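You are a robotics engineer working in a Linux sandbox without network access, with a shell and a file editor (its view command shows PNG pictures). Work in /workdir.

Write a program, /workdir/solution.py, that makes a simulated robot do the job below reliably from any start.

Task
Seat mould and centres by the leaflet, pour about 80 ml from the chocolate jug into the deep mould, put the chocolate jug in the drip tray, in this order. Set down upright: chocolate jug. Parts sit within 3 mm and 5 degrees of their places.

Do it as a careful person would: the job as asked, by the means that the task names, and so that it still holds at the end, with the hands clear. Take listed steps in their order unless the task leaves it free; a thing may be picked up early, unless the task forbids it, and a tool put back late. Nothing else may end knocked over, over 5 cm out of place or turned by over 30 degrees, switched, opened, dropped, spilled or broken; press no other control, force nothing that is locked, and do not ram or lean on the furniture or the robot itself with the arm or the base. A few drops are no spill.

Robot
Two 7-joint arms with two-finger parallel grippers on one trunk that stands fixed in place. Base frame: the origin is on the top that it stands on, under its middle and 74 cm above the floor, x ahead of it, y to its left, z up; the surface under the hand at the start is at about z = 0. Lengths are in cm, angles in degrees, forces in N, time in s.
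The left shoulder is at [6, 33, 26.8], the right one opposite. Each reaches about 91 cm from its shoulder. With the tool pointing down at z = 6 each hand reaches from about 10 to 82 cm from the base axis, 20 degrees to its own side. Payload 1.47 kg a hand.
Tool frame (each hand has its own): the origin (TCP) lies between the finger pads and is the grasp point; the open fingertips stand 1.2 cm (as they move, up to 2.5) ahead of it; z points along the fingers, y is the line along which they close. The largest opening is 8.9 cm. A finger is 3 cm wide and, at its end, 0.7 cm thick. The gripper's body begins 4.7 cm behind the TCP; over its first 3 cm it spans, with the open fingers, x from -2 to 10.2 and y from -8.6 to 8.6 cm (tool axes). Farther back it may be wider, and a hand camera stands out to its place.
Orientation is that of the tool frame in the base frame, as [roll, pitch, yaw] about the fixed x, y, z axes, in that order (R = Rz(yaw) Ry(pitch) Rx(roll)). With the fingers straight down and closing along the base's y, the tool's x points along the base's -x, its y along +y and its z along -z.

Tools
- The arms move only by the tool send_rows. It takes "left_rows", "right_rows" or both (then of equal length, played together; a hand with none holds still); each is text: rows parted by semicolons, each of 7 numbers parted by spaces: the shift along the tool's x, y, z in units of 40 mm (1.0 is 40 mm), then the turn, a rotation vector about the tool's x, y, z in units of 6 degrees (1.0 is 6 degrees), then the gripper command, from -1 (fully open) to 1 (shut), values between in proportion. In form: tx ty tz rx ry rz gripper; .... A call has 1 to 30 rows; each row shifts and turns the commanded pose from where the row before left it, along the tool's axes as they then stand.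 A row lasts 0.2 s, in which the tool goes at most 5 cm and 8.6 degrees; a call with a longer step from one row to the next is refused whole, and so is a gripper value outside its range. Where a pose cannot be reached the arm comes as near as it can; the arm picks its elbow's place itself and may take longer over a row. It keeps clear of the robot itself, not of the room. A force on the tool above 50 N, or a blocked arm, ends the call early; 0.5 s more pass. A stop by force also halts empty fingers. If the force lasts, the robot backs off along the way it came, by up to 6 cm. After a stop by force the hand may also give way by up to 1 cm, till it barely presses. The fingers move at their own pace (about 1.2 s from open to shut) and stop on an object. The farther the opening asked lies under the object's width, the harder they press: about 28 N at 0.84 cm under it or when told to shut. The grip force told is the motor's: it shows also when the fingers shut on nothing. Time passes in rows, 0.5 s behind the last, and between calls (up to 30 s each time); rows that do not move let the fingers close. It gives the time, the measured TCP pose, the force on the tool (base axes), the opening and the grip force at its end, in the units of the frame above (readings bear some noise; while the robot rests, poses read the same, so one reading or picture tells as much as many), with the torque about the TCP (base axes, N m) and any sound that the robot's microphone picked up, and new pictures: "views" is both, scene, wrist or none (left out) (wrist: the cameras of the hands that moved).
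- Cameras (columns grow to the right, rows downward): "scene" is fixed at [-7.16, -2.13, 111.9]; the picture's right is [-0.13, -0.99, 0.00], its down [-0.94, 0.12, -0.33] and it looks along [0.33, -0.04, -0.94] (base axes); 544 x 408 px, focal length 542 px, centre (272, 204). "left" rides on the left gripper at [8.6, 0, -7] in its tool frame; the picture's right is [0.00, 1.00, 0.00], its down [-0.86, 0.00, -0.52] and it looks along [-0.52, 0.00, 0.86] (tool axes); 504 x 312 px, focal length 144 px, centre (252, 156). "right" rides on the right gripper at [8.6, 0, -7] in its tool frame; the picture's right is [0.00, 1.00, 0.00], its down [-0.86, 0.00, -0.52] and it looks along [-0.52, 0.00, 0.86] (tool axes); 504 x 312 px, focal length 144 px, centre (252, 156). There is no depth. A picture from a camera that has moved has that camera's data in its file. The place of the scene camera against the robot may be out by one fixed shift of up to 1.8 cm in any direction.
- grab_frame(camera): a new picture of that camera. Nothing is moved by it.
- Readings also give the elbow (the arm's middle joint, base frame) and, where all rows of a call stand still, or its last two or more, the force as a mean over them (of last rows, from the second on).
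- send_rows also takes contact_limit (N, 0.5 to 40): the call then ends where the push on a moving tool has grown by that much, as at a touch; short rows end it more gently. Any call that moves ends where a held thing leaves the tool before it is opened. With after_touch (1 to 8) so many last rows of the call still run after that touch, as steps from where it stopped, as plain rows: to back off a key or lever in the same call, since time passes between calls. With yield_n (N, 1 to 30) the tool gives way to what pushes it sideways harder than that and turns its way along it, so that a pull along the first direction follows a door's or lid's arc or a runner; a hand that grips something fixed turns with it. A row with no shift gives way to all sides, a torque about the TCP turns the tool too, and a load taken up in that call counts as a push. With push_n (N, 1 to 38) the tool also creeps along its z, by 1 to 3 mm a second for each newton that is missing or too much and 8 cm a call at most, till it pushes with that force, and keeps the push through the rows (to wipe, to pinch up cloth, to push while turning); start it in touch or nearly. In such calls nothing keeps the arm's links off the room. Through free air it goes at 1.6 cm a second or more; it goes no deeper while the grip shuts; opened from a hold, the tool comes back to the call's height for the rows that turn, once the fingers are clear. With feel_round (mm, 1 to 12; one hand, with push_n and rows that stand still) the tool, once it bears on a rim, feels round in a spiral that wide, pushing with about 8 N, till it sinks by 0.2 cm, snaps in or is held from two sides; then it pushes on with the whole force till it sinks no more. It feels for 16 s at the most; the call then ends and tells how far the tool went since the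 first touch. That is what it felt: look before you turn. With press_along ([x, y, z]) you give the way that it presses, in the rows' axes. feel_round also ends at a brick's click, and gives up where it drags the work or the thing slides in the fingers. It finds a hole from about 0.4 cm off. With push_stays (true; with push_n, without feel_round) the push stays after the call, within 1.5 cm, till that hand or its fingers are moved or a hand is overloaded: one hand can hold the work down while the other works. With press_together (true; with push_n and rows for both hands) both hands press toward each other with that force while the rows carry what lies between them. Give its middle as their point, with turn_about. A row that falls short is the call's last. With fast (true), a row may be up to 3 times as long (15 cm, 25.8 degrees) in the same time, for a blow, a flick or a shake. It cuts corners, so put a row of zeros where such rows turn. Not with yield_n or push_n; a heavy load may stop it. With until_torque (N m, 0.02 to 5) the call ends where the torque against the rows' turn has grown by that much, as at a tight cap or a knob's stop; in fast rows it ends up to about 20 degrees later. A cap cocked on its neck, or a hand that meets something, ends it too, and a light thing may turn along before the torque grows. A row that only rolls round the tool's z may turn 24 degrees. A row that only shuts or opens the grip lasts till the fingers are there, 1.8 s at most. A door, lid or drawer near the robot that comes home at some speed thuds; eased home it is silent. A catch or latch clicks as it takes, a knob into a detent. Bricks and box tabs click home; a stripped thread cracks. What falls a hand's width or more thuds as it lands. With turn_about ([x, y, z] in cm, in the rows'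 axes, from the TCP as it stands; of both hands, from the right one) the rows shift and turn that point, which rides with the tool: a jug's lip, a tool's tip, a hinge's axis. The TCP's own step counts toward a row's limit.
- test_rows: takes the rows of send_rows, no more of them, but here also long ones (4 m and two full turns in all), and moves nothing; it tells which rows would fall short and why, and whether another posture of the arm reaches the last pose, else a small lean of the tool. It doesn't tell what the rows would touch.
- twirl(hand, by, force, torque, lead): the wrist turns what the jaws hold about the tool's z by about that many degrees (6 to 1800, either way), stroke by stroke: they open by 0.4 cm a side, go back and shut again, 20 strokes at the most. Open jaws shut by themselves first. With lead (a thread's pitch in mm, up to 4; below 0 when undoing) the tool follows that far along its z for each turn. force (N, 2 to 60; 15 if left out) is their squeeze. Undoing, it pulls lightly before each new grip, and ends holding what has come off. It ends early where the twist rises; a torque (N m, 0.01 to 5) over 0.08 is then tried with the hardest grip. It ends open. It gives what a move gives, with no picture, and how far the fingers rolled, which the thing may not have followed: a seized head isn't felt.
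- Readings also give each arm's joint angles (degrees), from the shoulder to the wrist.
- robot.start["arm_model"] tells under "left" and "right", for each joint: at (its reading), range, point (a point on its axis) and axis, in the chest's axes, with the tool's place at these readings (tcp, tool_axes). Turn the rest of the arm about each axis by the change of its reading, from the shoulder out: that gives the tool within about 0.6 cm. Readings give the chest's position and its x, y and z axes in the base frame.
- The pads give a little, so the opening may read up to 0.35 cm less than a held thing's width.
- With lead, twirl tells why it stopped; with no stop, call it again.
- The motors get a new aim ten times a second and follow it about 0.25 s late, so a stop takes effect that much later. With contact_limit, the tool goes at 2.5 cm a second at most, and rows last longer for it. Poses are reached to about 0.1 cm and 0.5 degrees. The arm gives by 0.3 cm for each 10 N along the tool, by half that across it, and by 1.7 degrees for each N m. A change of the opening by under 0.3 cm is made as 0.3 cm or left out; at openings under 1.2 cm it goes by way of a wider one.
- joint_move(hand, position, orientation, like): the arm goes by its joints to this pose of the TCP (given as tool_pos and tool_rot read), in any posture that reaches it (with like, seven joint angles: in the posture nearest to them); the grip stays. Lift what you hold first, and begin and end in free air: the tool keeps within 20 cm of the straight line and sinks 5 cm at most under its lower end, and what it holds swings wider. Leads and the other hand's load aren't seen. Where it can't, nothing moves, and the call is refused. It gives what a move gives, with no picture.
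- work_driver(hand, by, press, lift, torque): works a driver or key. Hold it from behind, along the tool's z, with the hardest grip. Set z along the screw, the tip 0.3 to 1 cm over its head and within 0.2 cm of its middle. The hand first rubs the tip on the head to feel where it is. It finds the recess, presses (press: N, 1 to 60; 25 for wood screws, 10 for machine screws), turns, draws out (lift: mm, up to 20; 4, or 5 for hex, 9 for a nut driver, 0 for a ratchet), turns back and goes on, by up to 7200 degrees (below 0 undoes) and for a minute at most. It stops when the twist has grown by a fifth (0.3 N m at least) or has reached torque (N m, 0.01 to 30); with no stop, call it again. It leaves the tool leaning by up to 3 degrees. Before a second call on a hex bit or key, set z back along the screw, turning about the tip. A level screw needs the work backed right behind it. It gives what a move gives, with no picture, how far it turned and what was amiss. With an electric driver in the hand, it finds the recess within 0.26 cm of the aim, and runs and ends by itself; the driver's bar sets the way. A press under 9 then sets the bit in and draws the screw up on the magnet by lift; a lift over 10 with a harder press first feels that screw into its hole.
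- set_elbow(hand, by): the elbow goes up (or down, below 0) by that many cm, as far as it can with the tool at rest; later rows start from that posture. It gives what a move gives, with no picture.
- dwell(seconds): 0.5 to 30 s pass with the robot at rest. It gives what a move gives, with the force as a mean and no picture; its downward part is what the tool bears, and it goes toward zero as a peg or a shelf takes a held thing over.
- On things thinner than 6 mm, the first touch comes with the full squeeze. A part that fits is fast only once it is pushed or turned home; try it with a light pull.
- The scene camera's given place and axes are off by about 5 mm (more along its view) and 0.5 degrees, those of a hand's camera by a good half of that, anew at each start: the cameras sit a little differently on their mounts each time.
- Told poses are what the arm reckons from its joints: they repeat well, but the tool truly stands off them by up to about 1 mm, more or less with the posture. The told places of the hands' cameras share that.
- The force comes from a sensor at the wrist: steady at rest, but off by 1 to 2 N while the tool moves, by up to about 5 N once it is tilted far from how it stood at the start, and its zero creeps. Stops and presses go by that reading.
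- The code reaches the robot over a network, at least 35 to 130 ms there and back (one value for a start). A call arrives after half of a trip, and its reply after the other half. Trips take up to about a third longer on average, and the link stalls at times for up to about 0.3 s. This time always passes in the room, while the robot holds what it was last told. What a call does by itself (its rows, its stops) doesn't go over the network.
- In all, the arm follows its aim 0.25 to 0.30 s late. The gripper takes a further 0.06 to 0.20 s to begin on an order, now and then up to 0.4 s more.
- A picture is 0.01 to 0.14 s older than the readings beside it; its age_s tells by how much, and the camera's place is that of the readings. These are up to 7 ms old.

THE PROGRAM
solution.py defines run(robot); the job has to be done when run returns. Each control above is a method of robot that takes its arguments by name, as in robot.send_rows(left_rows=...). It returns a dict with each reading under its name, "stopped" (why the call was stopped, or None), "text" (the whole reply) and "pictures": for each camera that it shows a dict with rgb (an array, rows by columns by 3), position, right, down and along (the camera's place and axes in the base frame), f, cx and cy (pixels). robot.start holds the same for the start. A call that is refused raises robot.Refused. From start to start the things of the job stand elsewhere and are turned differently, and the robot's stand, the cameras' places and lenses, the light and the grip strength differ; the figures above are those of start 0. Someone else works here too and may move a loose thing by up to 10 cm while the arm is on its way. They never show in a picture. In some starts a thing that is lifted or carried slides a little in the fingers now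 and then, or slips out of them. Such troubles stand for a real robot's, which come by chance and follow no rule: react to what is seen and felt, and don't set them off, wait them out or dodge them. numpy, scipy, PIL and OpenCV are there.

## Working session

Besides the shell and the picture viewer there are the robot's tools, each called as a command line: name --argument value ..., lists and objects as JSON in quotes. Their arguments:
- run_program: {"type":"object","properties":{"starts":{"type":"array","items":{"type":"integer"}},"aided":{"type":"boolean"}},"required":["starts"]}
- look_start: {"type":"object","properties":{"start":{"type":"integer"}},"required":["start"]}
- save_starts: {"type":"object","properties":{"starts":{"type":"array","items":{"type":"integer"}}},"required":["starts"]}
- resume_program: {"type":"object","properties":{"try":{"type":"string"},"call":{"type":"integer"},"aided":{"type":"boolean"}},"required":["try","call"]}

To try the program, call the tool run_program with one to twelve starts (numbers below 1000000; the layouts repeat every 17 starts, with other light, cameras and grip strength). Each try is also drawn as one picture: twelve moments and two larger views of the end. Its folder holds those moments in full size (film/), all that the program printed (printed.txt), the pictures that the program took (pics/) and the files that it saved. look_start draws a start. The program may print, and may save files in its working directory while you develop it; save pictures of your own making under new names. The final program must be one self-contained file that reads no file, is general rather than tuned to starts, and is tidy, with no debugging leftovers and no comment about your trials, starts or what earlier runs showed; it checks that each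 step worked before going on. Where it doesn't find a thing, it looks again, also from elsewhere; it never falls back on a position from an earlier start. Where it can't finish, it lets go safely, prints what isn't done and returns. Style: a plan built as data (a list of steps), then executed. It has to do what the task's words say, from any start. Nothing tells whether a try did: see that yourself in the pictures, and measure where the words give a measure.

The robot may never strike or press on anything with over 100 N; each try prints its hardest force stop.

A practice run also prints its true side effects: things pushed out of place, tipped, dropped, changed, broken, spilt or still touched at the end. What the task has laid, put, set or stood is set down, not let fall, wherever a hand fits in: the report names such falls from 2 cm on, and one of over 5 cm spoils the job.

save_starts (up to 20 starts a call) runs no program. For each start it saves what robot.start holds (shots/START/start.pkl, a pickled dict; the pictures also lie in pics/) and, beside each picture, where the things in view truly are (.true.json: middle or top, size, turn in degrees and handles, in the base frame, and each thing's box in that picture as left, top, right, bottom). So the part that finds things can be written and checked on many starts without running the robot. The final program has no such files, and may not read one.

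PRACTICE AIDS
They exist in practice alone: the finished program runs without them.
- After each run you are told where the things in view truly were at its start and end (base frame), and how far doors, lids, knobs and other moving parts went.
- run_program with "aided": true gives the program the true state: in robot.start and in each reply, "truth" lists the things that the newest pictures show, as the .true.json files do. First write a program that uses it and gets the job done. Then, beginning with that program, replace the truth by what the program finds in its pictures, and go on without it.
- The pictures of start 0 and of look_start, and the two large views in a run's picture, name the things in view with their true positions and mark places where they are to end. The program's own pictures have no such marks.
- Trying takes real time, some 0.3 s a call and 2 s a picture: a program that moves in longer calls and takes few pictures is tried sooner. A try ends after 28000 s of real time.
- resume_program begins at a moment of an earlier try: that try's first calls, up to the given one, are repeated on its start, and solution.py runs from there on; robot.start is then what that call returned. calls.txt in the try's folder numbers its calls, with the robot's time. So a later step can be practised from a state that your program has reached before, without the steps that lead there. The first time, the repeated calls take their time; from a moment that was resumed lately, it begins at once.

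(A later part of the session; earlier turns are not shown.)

```bash
cd /workdir && wc -l src/*.py && cat src/64_jug.py
```

```text
    26 src/00_head.py
   236 src/10_geometry.py
   126 src/20_things.py
    78 src/30_views.py
   224 src/32_finding.py
   203 src/34_fitting.py
   463 src/40_arms.py
   268 src/50_bench.py
    90 src/55_handling.py
    76 src/60_mould.py
   195 src/62_centres.py
   213 src/64_jug.py
    59 src/90_plan.py
  2257 total
# ---------------------------------------------------------------- the jug

GRIP_HEIGHT = 6.5
LIP = np.array([2.82 + SPOUT_LENGTH, 0.0, JUG.high])
MOST_TILT = 89.9
JUG_AREA = np.pi * JUG_BORE ** 2
CLINGING = 8.0  # what stays in a tilted jug beyond the level of its lip
HELD_BACK = 8.0  # in the first go, which shows how the jug empties
TRAY_LEEWAY = Prism(5.0, 3.0, -1.0, 1.0, 0.8)  # where on the tray's floor the jug's axis may stand


def kept_at(tilt):
    """How much chocolate stays in the jug at a tilt."""
    across = np.linspace(-JUG_BORE, JUG_BORE, 200)
    depths = np.maximum(JUG.high - JUG_FLOOR - (JUG_BORE - across) * np.tan(np.radians(tilt)), 0)
    return CLINGING + np.trapezoid(2 * depths * np.sqrt(JUG_BORE ** 2 - across ** 2), across)


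def tilt_keeping(amount):
    return brentq(lambda tilt: kept_at(tilt) - amount, 1, MOST_TILT) if amount > kept_at(MOST_TILT) else MOST_TILT


def jug_grip(jug, turned, pitch):
    return Pose(jug.out(GRIP_HEIGHT * Z), jug.yaw + turned, pitch)


def pouring_poses(bench, hold, heading, tilts=(0, 30, 60, MOST_TILT)):
    """Poses that tilt the jug with its lip over the mould's middle, as low as the centres allow."""
    spheres, poses = hand_spheres(2 * JUG.corner), []
    for tilt in tilts:
        rot = turn(Z, heading) @ turn(Y, tilt)
        jug = Frame(bench["carrier"].frame.pos - rot @ LIP, rot)
        pose = holding_at(jug, hold)
        lowest = min(underside(bench["jug"], jug), (pose.frame.out(spheres[:, :3])[:, 2] - spheres[:, 3]).min())
        poses.append(pose.raised(CARRYING_HEIGHT - lowest))
    return poses


def pouring_ways(bench, arm, hold):
    for twist in range(-120, 121, 20):
        heading = arm.azimuth(bench["carrier"].frame.pos) + twist
        poses = pouring_poses(bench, hold, heading)
        if arm.room(frames_of(poses), 2 * JUG.corner, (bench["jug"],)) > 0.8:
            effort = arm.effort(poses[0], poses[-1])
            if effort < np.inf and arm.posture_for(poses[0], poses[1:]) is not None:
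                yield effort + abs(twist) / 200, arm, poses[0], heading


def tray_ways(bench, arm, hold):
    tray = bench["tray"].frame
    outward = arm.azimuth(tray.pos)
    for twist, short in itertools.product(range(-150, 151, 30), (0, 1.0, 1.8, 2.5, 3.2)):
        heading = outward + twist
        axis = tray.pos + 0.9 * toward(heading) - short * toward(outward)
        if TRAY_LEEWAY.distance(tray.into(axis)) < 0:
            pose = holding_at(Frame.level(at_height(axis, TRAY_FLOOR), heading), hold)
            yield arm.toil(pose, FULL_OPENING, (bench["jug"],), 0.5) + short / 2, arm, pose


def least_cost(ways):
    return min((way[0] for way in ways), default=np.inf)


def grip_jug(bench, arm, turned, pitch):
    """Grips the jug round its body, looking before and after, and lifts it."""
    jug = bench["jug"]
    arm.grip(FULL_OPENING)
    grip = jug_grip(jug.frame, turned, pitch)
    arm.go(grip.raised(7), [grip])
    for _ in range(2):
        bench.check_place("jug", arm.look(), SHIFTS[:2], 1.0)
        if arm.feel(jug_grip(jug.frame, turned, pitch), 3.0, 0.5):
            raise Setback("a finger met something by the jug")
    arm.grip(0.0)
    arm.take(jug)
    check_grip(arm)
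    measure_hold(bench, arm, SHIFTS[:2])
    lift(arm)


def jug_grips(bench, slants):
    """Every (cost, arm, grip, turned) by which the jug can be gripped at one of some (turned, pitch)."""
    for arm, (turned, pitch) in itertools.product(bench.arms, slants):
        grip = jug_grip(bench["jug"].frame, turned, pitch)
        toil = arm.toil(grip, FULL_OPENING, (), 0.3) + arm.effort(grip.raised(7)) / 4
        if toil < np.inf:
            yield toil, arm, grip, turned


ANY_SLANT = tuple(itertools.product((0, 180, 30, -30, 150, 210), (0, 20, 35)))
POURING_SLANTS = ((0, 35), (0, 45), (0, 55))


def turn_jug(bench):
    """Stands the jug on a free place with its handle toward the arm."""
    jug = bench["jug"]
    ways = list(jug_grips(bench, ANY_SLANT))
    for _ in ways:
        arm, grip, turned = bench.choose(ways)
        hold = grip.frame.inverse() @ jug.frame
        goals = resting_poses(bench, arm, jug, hold, grip.pitch, 7.5, turned + np.array([0, 30, -30]))
        if goals:
            grip_jug(bench, arm, turned, grip.pitch)
            set_down(arm, handiest(arm, goals))
            return
    raise Setback("the jug cannot be gripped where it is")


def take_jug(bench, slants, onward):
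    """Picks the jug up with a grip for which onward(arm, hold) is cheap; turns it first if there is none."""
    for _ in range(3):
        bench.locate("jug", 16)
        jug = bench["jug"].frame
        way = bench.choose((toil + onward(arm, grip.frame.inverse() @ jug) + abs(grip.pitch - 50) / 25, arm, grip, turned)
                           for toil, arm, grip, turned in jug_grips(bench, slants))
        if way:
            arm, grip, turned = way
            grip_jug(bench, arm, turned, grip.pitch)
            return arm
        turn_jug(bench)
    raise Setback("there is no fit grip on the jug")


def gauge(bench, arm):
    """How much chocolate is in the jug that a hand holds upright; None if no surface shows."""
    bench.dwell(2.0)
    mouth = arm.hold.out(JUG.high * Z)
    views = [measure_hold(bench, arm, SHIFTS), arm.look()]
    if length(arm.hold.out(JUG.high * Z) - mouth) > 0.25:
        raise Setback("the jug has slid in the hand")
    levels = [level for level in (chocolate_level(view, arm.held.frame) for view in views) if level is not None]
    return JUG_AREA * max(np.mean(levels) - JUG_FLOOR, 0) if levels else None


def carry_jug_to_mould(bench, arm):
    """Brings the jug to where it can be tilted over the mould, and returns the heading of its spout there."""
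    for _, _, upright, heading in sorted(pouring_ways(bench, arm, arm.hold), key=lambda way: way[0]):
        with suppress(Blocked):
            arm.go(upright, pouring_poses(bench, arm.hold, heading)[1:], GENTLE)
            return heading
    raise Setback("the jug cannot be tilted over the mould")


def tip_jug(bench, arm, heading, onset, tilt):
    """Tilts the jug, slowly from where it is about to run, lets it run dry and drip off, and rights it."""
    rising, running = (as_path(pouring_poses(bench, arm.hold, heading, np.linspace(a, b, 12)))
                       for a, b in ((0, onset), (onset, tilt)))
    upright = Pose(rising[0, :3], *rising[0, 3:])
    arm.line(upright, GENTLE)
    try:
        arm.follow(rising, GENTLE)
        arm.follow(running, SLOW)
        bench.dwell(12.0)
        arm.follow(running[::-1], GENTLE)
        bench.dwell(2.0)
        arm.follow(rising[::-1], GENTLE)
    except Setback:
        arm.line(upright, GENTLE)
        raise
    check_grip(arm)


def pour(bench, amount):
    """Pours by tilting the jug just so far that the rest stays in, gauges that rest, and tops up."""
    if bench.first_fill is not None:
        bench.locate("carrier", 26)
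    elif bench.mould_in_doubt:
        refind_mould(bench)
    bench.locate("tray", 20)
    arm = take_jug(bench, POURING_SLANTS, lambda arm, hold: least_cost(pouring_ways(bench, arm, hold))
                   + min(least_cost(tray_ways(bench, arm, hold)), 4))
    heading = carry_jug_to_mould(bench, arm)
    fill, surplus = gauge(bench, arm), -HELD_BACK
    if bench.first_fill is None:
        check_mould(bench, arm.look())
        if fill is None:
            raise Setback("no chocolate shows in the jug")
        bench.first_fill = fill
    rest = max(bench.first_fill - amount, 0)
    for _ in range(5):
        if fill is None or fill < rest + 3.0:
            print(f"poured about {bench.first_fill - (fill or 0):.0f} ml")
            return
        bench.check_place("carrier", arm.look())
        tilt = tilt_keeping(rest - surplus)
        tip_jug(bench, arm, heading, min(tilt_keeping(fill), tilt) - 8, tilt)
        fill = gauge(bench, arm)
        surplus = (fill or 0) - kept_at(tilt)
    raise Setback("too little has run out of the jug")


def jug_is_in_tray(bench):
    jug, tray = bench["jug"], bench["tray"]
    return (bench.measure(tray, [bench.locate("jug", 16)])
            and TRAY_LEEWAY.distance(tray.frame.into(at_height(jug.frame.pos, 0))) < 0.5)


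def stand_jug_in_tray(bench):
    arm = next((arm for arm in bench.arms if arm.held), None)
    if arm is None and jug_is_in_tray(bench):
        return
    if arm and least_cost(tray_ways(bench, arm, arm.hold)) == np.inf:
        put_back(arm)
        arm = None
    if arm is None:
        bench.locate("tray", 20)
        arm = take_jug(bench, ANY_SLANT + POURING_SLANTS, lambda arm, hold: least_cost(tray_ways(bench, arm, hold)))
    way = bench.choose(tray_ways(bench, arm, arm.hold))
    if not way:
        raise Setback("the tray is out of reach")
    set_down(arm, way[1])
    if not jug_is_in_tray(bench):
        raise Setback("the jug does not stand in the tray")
```

```bash
cd /workdir && cat src/00_head.py src/10_geometry.py src/20_things.py
```

```text
"""Makes a batch of chocolates with a two-armed robot.

The mould and the centres are seated as the leaflet shows, chocolate is poured
over them, and the jug is stood in the drip tray. Everything is found with the
hand cameras. Lengths are in cm, angles in degrees, forces in N, volumes in ml.
"""

import itertools
from collections import Counter
from contextlib import suppress
from dataclasses import dataclass, replace
from functools import cached_property

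import cv2
import numpy as np
from scipy.ndimage import map_coordinates
from scipy.optimize import brentq, least_squares
from scipy.spatial.transform import Rotation


class Setback(Exception):
    """An attempt did not work out."""


class Blocked(Setback):
    """A move was given up before it began."""
# ---------------------------------------------------------------- geometry

X, Y, Z = np.eye(3)


def turn(axis, angle):
    """Rotation matrices about unit axes; both arguments may be batches."""
    axis = np.asarray(axis, float)
    angle = np.radians(np.asarray(angle, float))[..., None, None]
    cross = np.cross(np.eye(3), axis[..., None, :])
    return np.eye(3) + np.sin(angle) * cross + (1 - np.cos(angle)) * (cross @ cross)


def spin(vector):
    """The rotation matrix of a rotation vector."""
    return Rotation.from_rotvec(vector, degrees=True).as_matrix()


def length(v):
    return np.linalg.norm(v, axis=-1)


def unit(v):
    return np.asarray(v, float) / np.maximum(length(v), 1e-9)[..., None]


def dot(a, b):
    return (a * b).sum(-1)


def wrap(angle, period=360.0):
    return (angle + period / 2) % period - period / 2


def toward(heading):
    """The level unit vector (or vectors) of a heading."""
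    angle = np.radians(heading)
    return np.stack([np.cos(angle), np.sin(angle), 0 * angle], -1)


def bearing(v):
    return float(np.degrees(np.arctan2(v[1], v[0])))


def at_height(point, z):
    return np.array([point[0], point[1], z], float)


def apart(a, b):
    """The level distance between two points."""
    return float(np.hypot(a[0] - b[0], a[1] - b[1]))


def angle_about(axis, a, b):
    """The turn about an axis that brings a nearest to b."""
    return np.degrees(np.arctan2(dot(axis, np.cross(a, b)), dot(a, b) - dot(axis, a) * dot(axis, b)))


def turns_giving(axis, a, b, value):
    """Both turns of a about an axis after which a . b equals value; nan where there is none."""
    fixed = dot(axis, a) * dot(axis, b)
    size = np.hypot(dot(axis, np.cross(a, b)), dot(a, b) - fixed)
    with np.errstate(invalid="ignore", divide="ignore"):
        spread = np.degrees(np.arccos((value - fixed) / size))
    middle = angle_about(axis, a, b)
    return np.stack([middle + spread, middle - spread])


@dataclass(frozen=True, eq=False)
class Frame:
    """A rigid placement: an origin and axes (the columns of rot)."""

    pos: np.ndarray
    rot: np.ndarray

    @staticmethod
    def level(pos, yaw):
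        return Frame(np.asarray(pos, float), turn(Z, yaw))

    @property
    def yaw(self):
        return bearing(self.rot[:, 0])

    @property
    def tilt(self):
        return float(np.degrees(np.arccos(np.clip(self.rot[2, 2], -1, 1))))

    def out(self, points):
        return np.asarray(points, float) @ self.rot.T + self.pos

    def into(self, points):
        return (np.asarray(points, float) - self.pos) @ self.rot

    def __matmul__(self, other):
        return Frame(self.out(other.pos), self.rot @ other.rot)

    def inverse(self):
        return Frame(-self.pos @ self.rot, self.rot.T)

    def nudged(self, change):
        """Shifted by change[:3] and turned by change[3:], both in its own axes."""
        return self @ Frame(change[:3], spin(change[3:]))


ORIGIN = Frame.level(np.zeros(3), 0)


@dataclass(frozen=True, eq=False)
class Pose:
    """A tool pose whose fingers close along a level line.

    The camera's side faces `heading`. At pitch 0 the fingers point down; a
    positive pitch swings them toward the heading, with the camera on top.
    """

    pos: np.ndarray
    heading: float
    pitch: float = 0.0

    @staticmethod
    def of(frame):
        heading = bearing(frame.rot[:, 1]) + 90
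        along = frame.rot[:, 2]
        return Pose(frame.pos, heading, float(np.degrees(np.arctan2(along @ toward(heading), -along[2]))))

    @cached_property
    def frame(self):
        return Frame(self.pos, turn(Z, self.heading) @ np.diag([1.0, -1.0, -1.0]) @ turn(Y, self.pitch))

    def moved(self, shift):
        return replace(self, pos=self.pos + shift)

    def raised(self, by):
        return self.moved(by * Z)

    def backed(self, by):
        return self.moved(-by * self.frame.rot[:, 2])


def pose_with(point, place, heading, pitch=0.0):
    """The pose that has a point given in tool axes at a place."""
    place = np.asarray(place, float)
    return Pose(place - Pose(np.zeros(3), heading, pitch).frame.out(point), heading, pitch)


class Kinematics:
    """One arm's joints, from the robot's own model of them."""

    def __init__(self, start, hand):
        model = start["arm_model"][hand]
        chest, origin = np.array(start["chest axes"]), np.array(start["chest position"])
        self.zero = np.array(model["at"])
        self.low, self.high = np.array(model["range"]).T
        self.point = np.array(model["point"]) @ chest + origin
        self.axis = unit(np.array(model["axis"]) @ chest)
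        self.tcp = np.array(model["tcp"]) @ chest + origin
        self.rot = Rotation.from_matrix((np.array(model["tool_axes"]) @ chest).T).as_matrix()
        self.shoulder = self.point[0]
        self.side = np.sign(self.shoulder[1])

    def chain(self, q):
        """For a batch of postures: the joints' and the TCP's places, and how each link is turned."""
        rots, places = [np.tile(np.eye(3), (len(q), 1, 1))], [np.tile(self.shoulder, (len(q), 1))]
        for j, link in enumerate(np.diff([*self.point, self.tcp], axis=0)):
            rots.append(rots[-1] @ turn(self.axis[j], q[:, j] - self.zero[j]))
            places.append(places[-1] + rots[-1] @ link)
        return np.stack(places, 1), np.stack(rots[1:], 1)

    def tools(self, q):
        places, rots = self.chain(q)
        return [Frame(place, rot @ self.rot) for place, rot in zip(places[:, 7], rots[:, 6])]

    def links(self, q):
        """Centres of spheres of LINK_RADIUS that cover the arm; its elbow and wrist stand out on the outer side."""
        places, rots = self.chain(q)
        top, elbow, wrist = places[:, 2], places[:, 3], places[:, 4]
        elbow_out, wrist_out = (self.side * rots[:, j] @ self.axis[j] for j in (3, 5))
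        fore = rots[:, 4] @ (self.axis[4] * np.sign(self.axis[4] @ (self.point[4] - self.point[3])))
        return np.stack([top, elbow, elbow + 8 * elbow_out, wrist - 26 * fore + 7 * elbow_out, wrist - 18 * fore,
                         wrist - 9 * fore + 4.5 * wrist_out, wrist + 5.5 * wrist_out, wrist], 1)

    def track(self, q, frames):
        """The postures that the arm goes through in rows: it moves its joints as little as it can."""
        postures = []
        for frame in frames:
            for _ in range(2):
                places, rots = (part[0] for part in self.chain(q[None]))
                axes = np.einsum("jab,jb->ja", rots, self.axis)
                rates = np.hstack([np.radians(np.cross(axes, places[7] - places[:7])), axes]).T
                miss = Rotation.from_matrix(frame.rot @ (rots[6] @ self.rot).T).as_rotvec(degrees=True)
                q = q + np.linalg.lstsq(rates, np.r_[frame.pos - places[7], miss], rcond=1e-3)[0]
            postures.append(q)
        return np.array(postures)

    def postures(self, tool):
        """Postures that give a tool frame, sampled more finely near the easiest and where the upper arm is upright."""
        coarse = self.solve(tool, np.arange(self.low[6], self.high[6], 3.0))
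        if not len(coarse):
            return coarse
        middles = coarse[[self.strain(coarse).argmin(), abs(coarse[:, 1]).argmin()], 6]
        return np.concatenate([coarse, self.solve(tool, np.add.outer(middles, np.arange(-3, 3, 0.2)).ravel())])

    def solve(self, tool, last_joint):
        """All postures within the joints' ranges that give a tool frame, for some angles of the last joint."""
        a, elbow, wrist = self.axis, self.point[3], self.point[5]
        d7 = last_joint - self.zero[6]
        whole = tool.rot @ self.rot.T
        six = whole @ turn(a[6], -d7)
        reach = tool.pos + whole @ (self.point[6] - self.tcp) + six @ (wrist - self.point[6]) - self.shoulder
        fore, upper = wrist - elbow, elbow - self.shoulder
        d4 = turns_giving(a[3], fore, upper, (dot(reach, reach) - fore @ fore - upper @ upper) / 2)
        d4 = np.where(abs(wrap(d4[0] + self.zero[3] - 100)) < abs(wrap(d4[1] + self.zero[3] - 100)), *d4)
        bend = turn(a[3], d4)
        line, aim = unit(upper + bend @ fore), unit(reach)
        normal = unit(np.cross(line, aim))
        swing = turn(normal, angle_about(normal, line, aim))
        three = turn(aim, turns_giving(aim, swing @ bend @ a[4], six @ a[5], a[4] @ a[5])) @ swing
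        rest = np.swapaxes(three @ bend, -1, -2) @ six
        d5 = angle_about(a[4], a[5], rest @ a[5])
        d6 = angle_about(a[5], a[4], turn(a[4], -d5) @ rest @ a[4])
        d2 = turns_giving(a[1], a[2], a[0], dot(three @ a[2], a[0]))
        d1 = angle_about(a[0], turn(a[1], d2) @ a[2], three @ a[2])
        d3 = angle_about(a[2], a[1], turn(a[1], -d2) @ turn(a[0], -d1) @ three @ a[1])
        q = np.stack(np.broadcast_arrays(d1, d2, d3, d4, d5, d6, d7), -1).reshape(-1, 7) + self.zero
        middle = (self.low + self.high) / 2
        q = wrap(q - middle) + middle
        return q[self.slack(q).min(1, initial=np.inf) > 5]

    def slack(self, q):
        return np.minimum(q - self.low, self.high - q)

    def strain(self, q):
        """How far postures are from an easy one: elbow up, no joint near its end, arm neither stretched nor folded."""
        return ((q[..., 2] / 70) ** 2 + (q[..., 4] / 90) ** 2 + (q[..., 6] / 150) ** 4
                + 2 * np.exp(-self.slack(q) / 10).sum(-1)
                + np.exp((35 - q[..., 3]) / 10) + np.exp((q[..., 3] - 170) / 4))
# ---------------------------------------------------------------- the things and the hand


@dataclass(frozen=True)
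class Prism:
    """A rounded rectangle about (x, y), drawn out from low to high; a cylinder if the corners take up the sides."""

    long: float
    wide: float
    low: float
    high: float
    corner: float = 0.0
    x: float = 0.0
    y: float = 0.0

    @property
    def core(self):
        return np.array([self.long, self.wide]) / 2 - self.corner

    def distance(self, points):
        """Signed distance from the surface, negative inside."""
        over = abs(points[..., :2] - (self.x, self.y)) - self.core
        side = length(np.maximum(over, 0)) + np.minimum(over.max(-1), 0) - self.corner
        cap = np.maximum(self.low - points[..., 2], points[..., 2] - self.high)
        return np.hypot(np.maximum(side, 0), np.maximum(cap, 0)) + np.minimum(np.maximum(side, cap), 0)

    def outline(self, step):
        """Points round the rectangle at z = 0, anticlockwise, and their outward normals."""
        corners = np.array([[1, -1], [1, 1], [-1, 1], [-1, -1], [1, -1]]) * self.core
        points, headings = [], []
        for side, (a, b) in enumerate(zip(corners, corners[1:])):
            straight, bent = round(length(b - a) / step), round(self.corner * np.pi / 2 / step)
            points += [a + (b - a) * (i + 0.5) / straight for i in range(straight)] + [b] * bent
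            headings += [90.0 * side] * straight + [90 * (side + (i + 0.5) / bent) for i in range(bent)]
        normals = toward(np.array(headings))
        return np.pad(np.array(points) + (self.x, self.y), ((0, 0), (0, 1))) + self.corner * normals, normals

    def skin(self, step):
        """Points on the lower and upper edge."""
        points = self.outline(step)[0]
        return np.concatenate([points + self.low * Z, points + self.high * Z])


def cylinder(radius, low, high):
    return Prism(2 * radius, 2 * radius, low, high, radius)


@dataclass(eq=False)
class Thing:
    name: str
    frame: Frame
    parts: tuple

    @cached_property
    def radius(self):
        return max(length(np.array([abs(p.x) + p.long / 2, abs(p.y) + p.wide / 2, max(-p.low, p.high)]))
                   for p in self.parts)

    def distance(self, points):
        local = self.frame.into(points)
        return np.min([part.distance(local) for part in self.parts], 0)


TABLE = "table"
CENTRE = cylinder(1.05, -1.0, 1.0)
BOARD = Prism(22.0, 17.0, 0.0, 0.8, 0.3)
TRAY = Prism(12.0, 10.0, 0.0, 1.35, 2.0)
TRAY_FLOOR = 0.4
CARRIER = Prism(25.0, 17.0, 0.0, 0.55)
CARRIER_BARS = Prism(21.4, 14.0, 0.0, 1.4)
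MOULD = Prism(19.8, 12.0, 0.0, 1.9)
MOULD_SQUASH = 0.86  # its width in a firm grip, as a share
MOULD_TABS = Prism(23.8, 3.5, 1.6, 1.9, 1.0)
MOULD_REST = Prism(19.4, 12.0, 0.0, 2.0)
CAVITY = Prism(3.8, 2.8, 0.35, 1.5)
CAVITIES = {(row, column): replace(CAVITY, x=4.6 * (column - 1.5), y=3.6 * (1 - row))
            for row in range(3) for column in range(4)}
JUG = cylinder(2.85, 0.0, 8.5)
JUG_BORE, JUG_FLOOR, SPOUT_LENGTH = 2.75, 0.1, 0.84
JUG_SPOUT = Prism(2.0, 2.0, 7.0, 8.5, 1.0, x=2.7)
JUG_HANDLE = Prism(3.6, 0.8, 2.4, 7.8, x=-4.6)
SHEET = Prism(42.0, 29.7, -0.1, 0.0, y=14.85)
SHEET_LEAN = Frame(np.zeros(3), turn(X, 61))
DRAWING_SCALE = 0.555  # of the leaflet's view from above
STEP_ICONS = ((-3.9, 19.4), (6.1, 19.6), (-24.1, 6.3))  # from the middle of that view
SHEET_STAND = Prism(42.0, 29.7, -14.0, 0.0, y=14.85)
WALL = Prism(60.0, 400.0, 0.0, 200.0, x=30.0)
TRUNK = (cylinder(5.2, 0, 8), Prism(17.4, 6.2, 7.8, 10.6, 0.5, x=-1.5), Prism(20.0, 5.0, 10, 110, 2.0, x=-8.0))
ARM_BASE = (cylinder(6.6, 0, 2), cylinder(5.2, 0, 32))

MOULD_WALLS = (replace(MOULD, high=CAVITY.high),
               *(replace(MOULD, wide=0.4, y=side * 5.8) for side in (1, -1)),
               *(replace(MOULD_TABS, long=2.4, x=side * 10.7) for side in (1, -1)),
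               *(replace(MOULD, long=0.4, x=side * 9.7) for side in (1, -1)))
PARTS = {"board": (BOARD,), "tray": (TRAY,), "carrier": (CARRIER, CARRIER_BARS), "mould": MOULD_WALLS,
         "jug": (JUG, JUG_SPOUT, JUG_HANDLE), "leaflet": (SHEET_STAND,)}

LINK_RADIUS = 5.0
FULL_OPENING = 8.89
FINGER_WIDTH = 3.0
CAMERA_PLACE = np.array([8.6, 0.0, -7.0])
SIGHT_LINE = turn(Y, -10) @ Z


def fingertip(opening):
    """How far the fingertips stand ahead of the TCP."""
    return float(np.interp(opening, [0.0, 2.0, 3.2, 4.4, 5.7, FULL_OPENING], [2.53, 2.54, 2.49, 2.38, 2.18, 1.25]))


def grid(xs, ys, zs, *rest):
    return np.array([(*point, *rest) for point in itertools.product(xs, ys, zs)], float)


def hand_spheres(opening):
    """Spheres (x, y, z, radius) in tool axes that cover the hand; those of the bulky parts include a margin."""
    tip, inner = fingertip(opening), opening / 2
    across = np.linspace(-FINGER_WIDTH / 2, FINGER_WIDTH / 2, 5)
    finger = np.concatenate([grid(across, [inner, inner + 0.7], [tip, tip - 0.9], 0.0),
                             grid(across[::2], [inner + 0.1, inner + 1.2], [tip - 2.0, tip - 3.4], 0.1),
                             grid([-0.8, 0.8], [inner + 1.5], [tip - 5.0], 1.3),
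                             grid([-0.6, 0.6], [inner / 2 + 4.0], [-4.6], 1.6)])
    return np.concatenate([finger, finger * [1, -1, 1, 1],
                           grid([0], np.linspace(-6.6, 6.6, 7), [-7.0], 2.7),
                           [(8.6, 0, -7.2, 2.9), (7.0, 0, -10.0, 2.0), (5.5, 0, -13.0, 2.0)],
                           grid([0], [-2.5, 2.5], [-10.5], 4.0),
                           grid([0], [0], [-15.0, -19.0, -24.0], LINK_RADIUS)])
```

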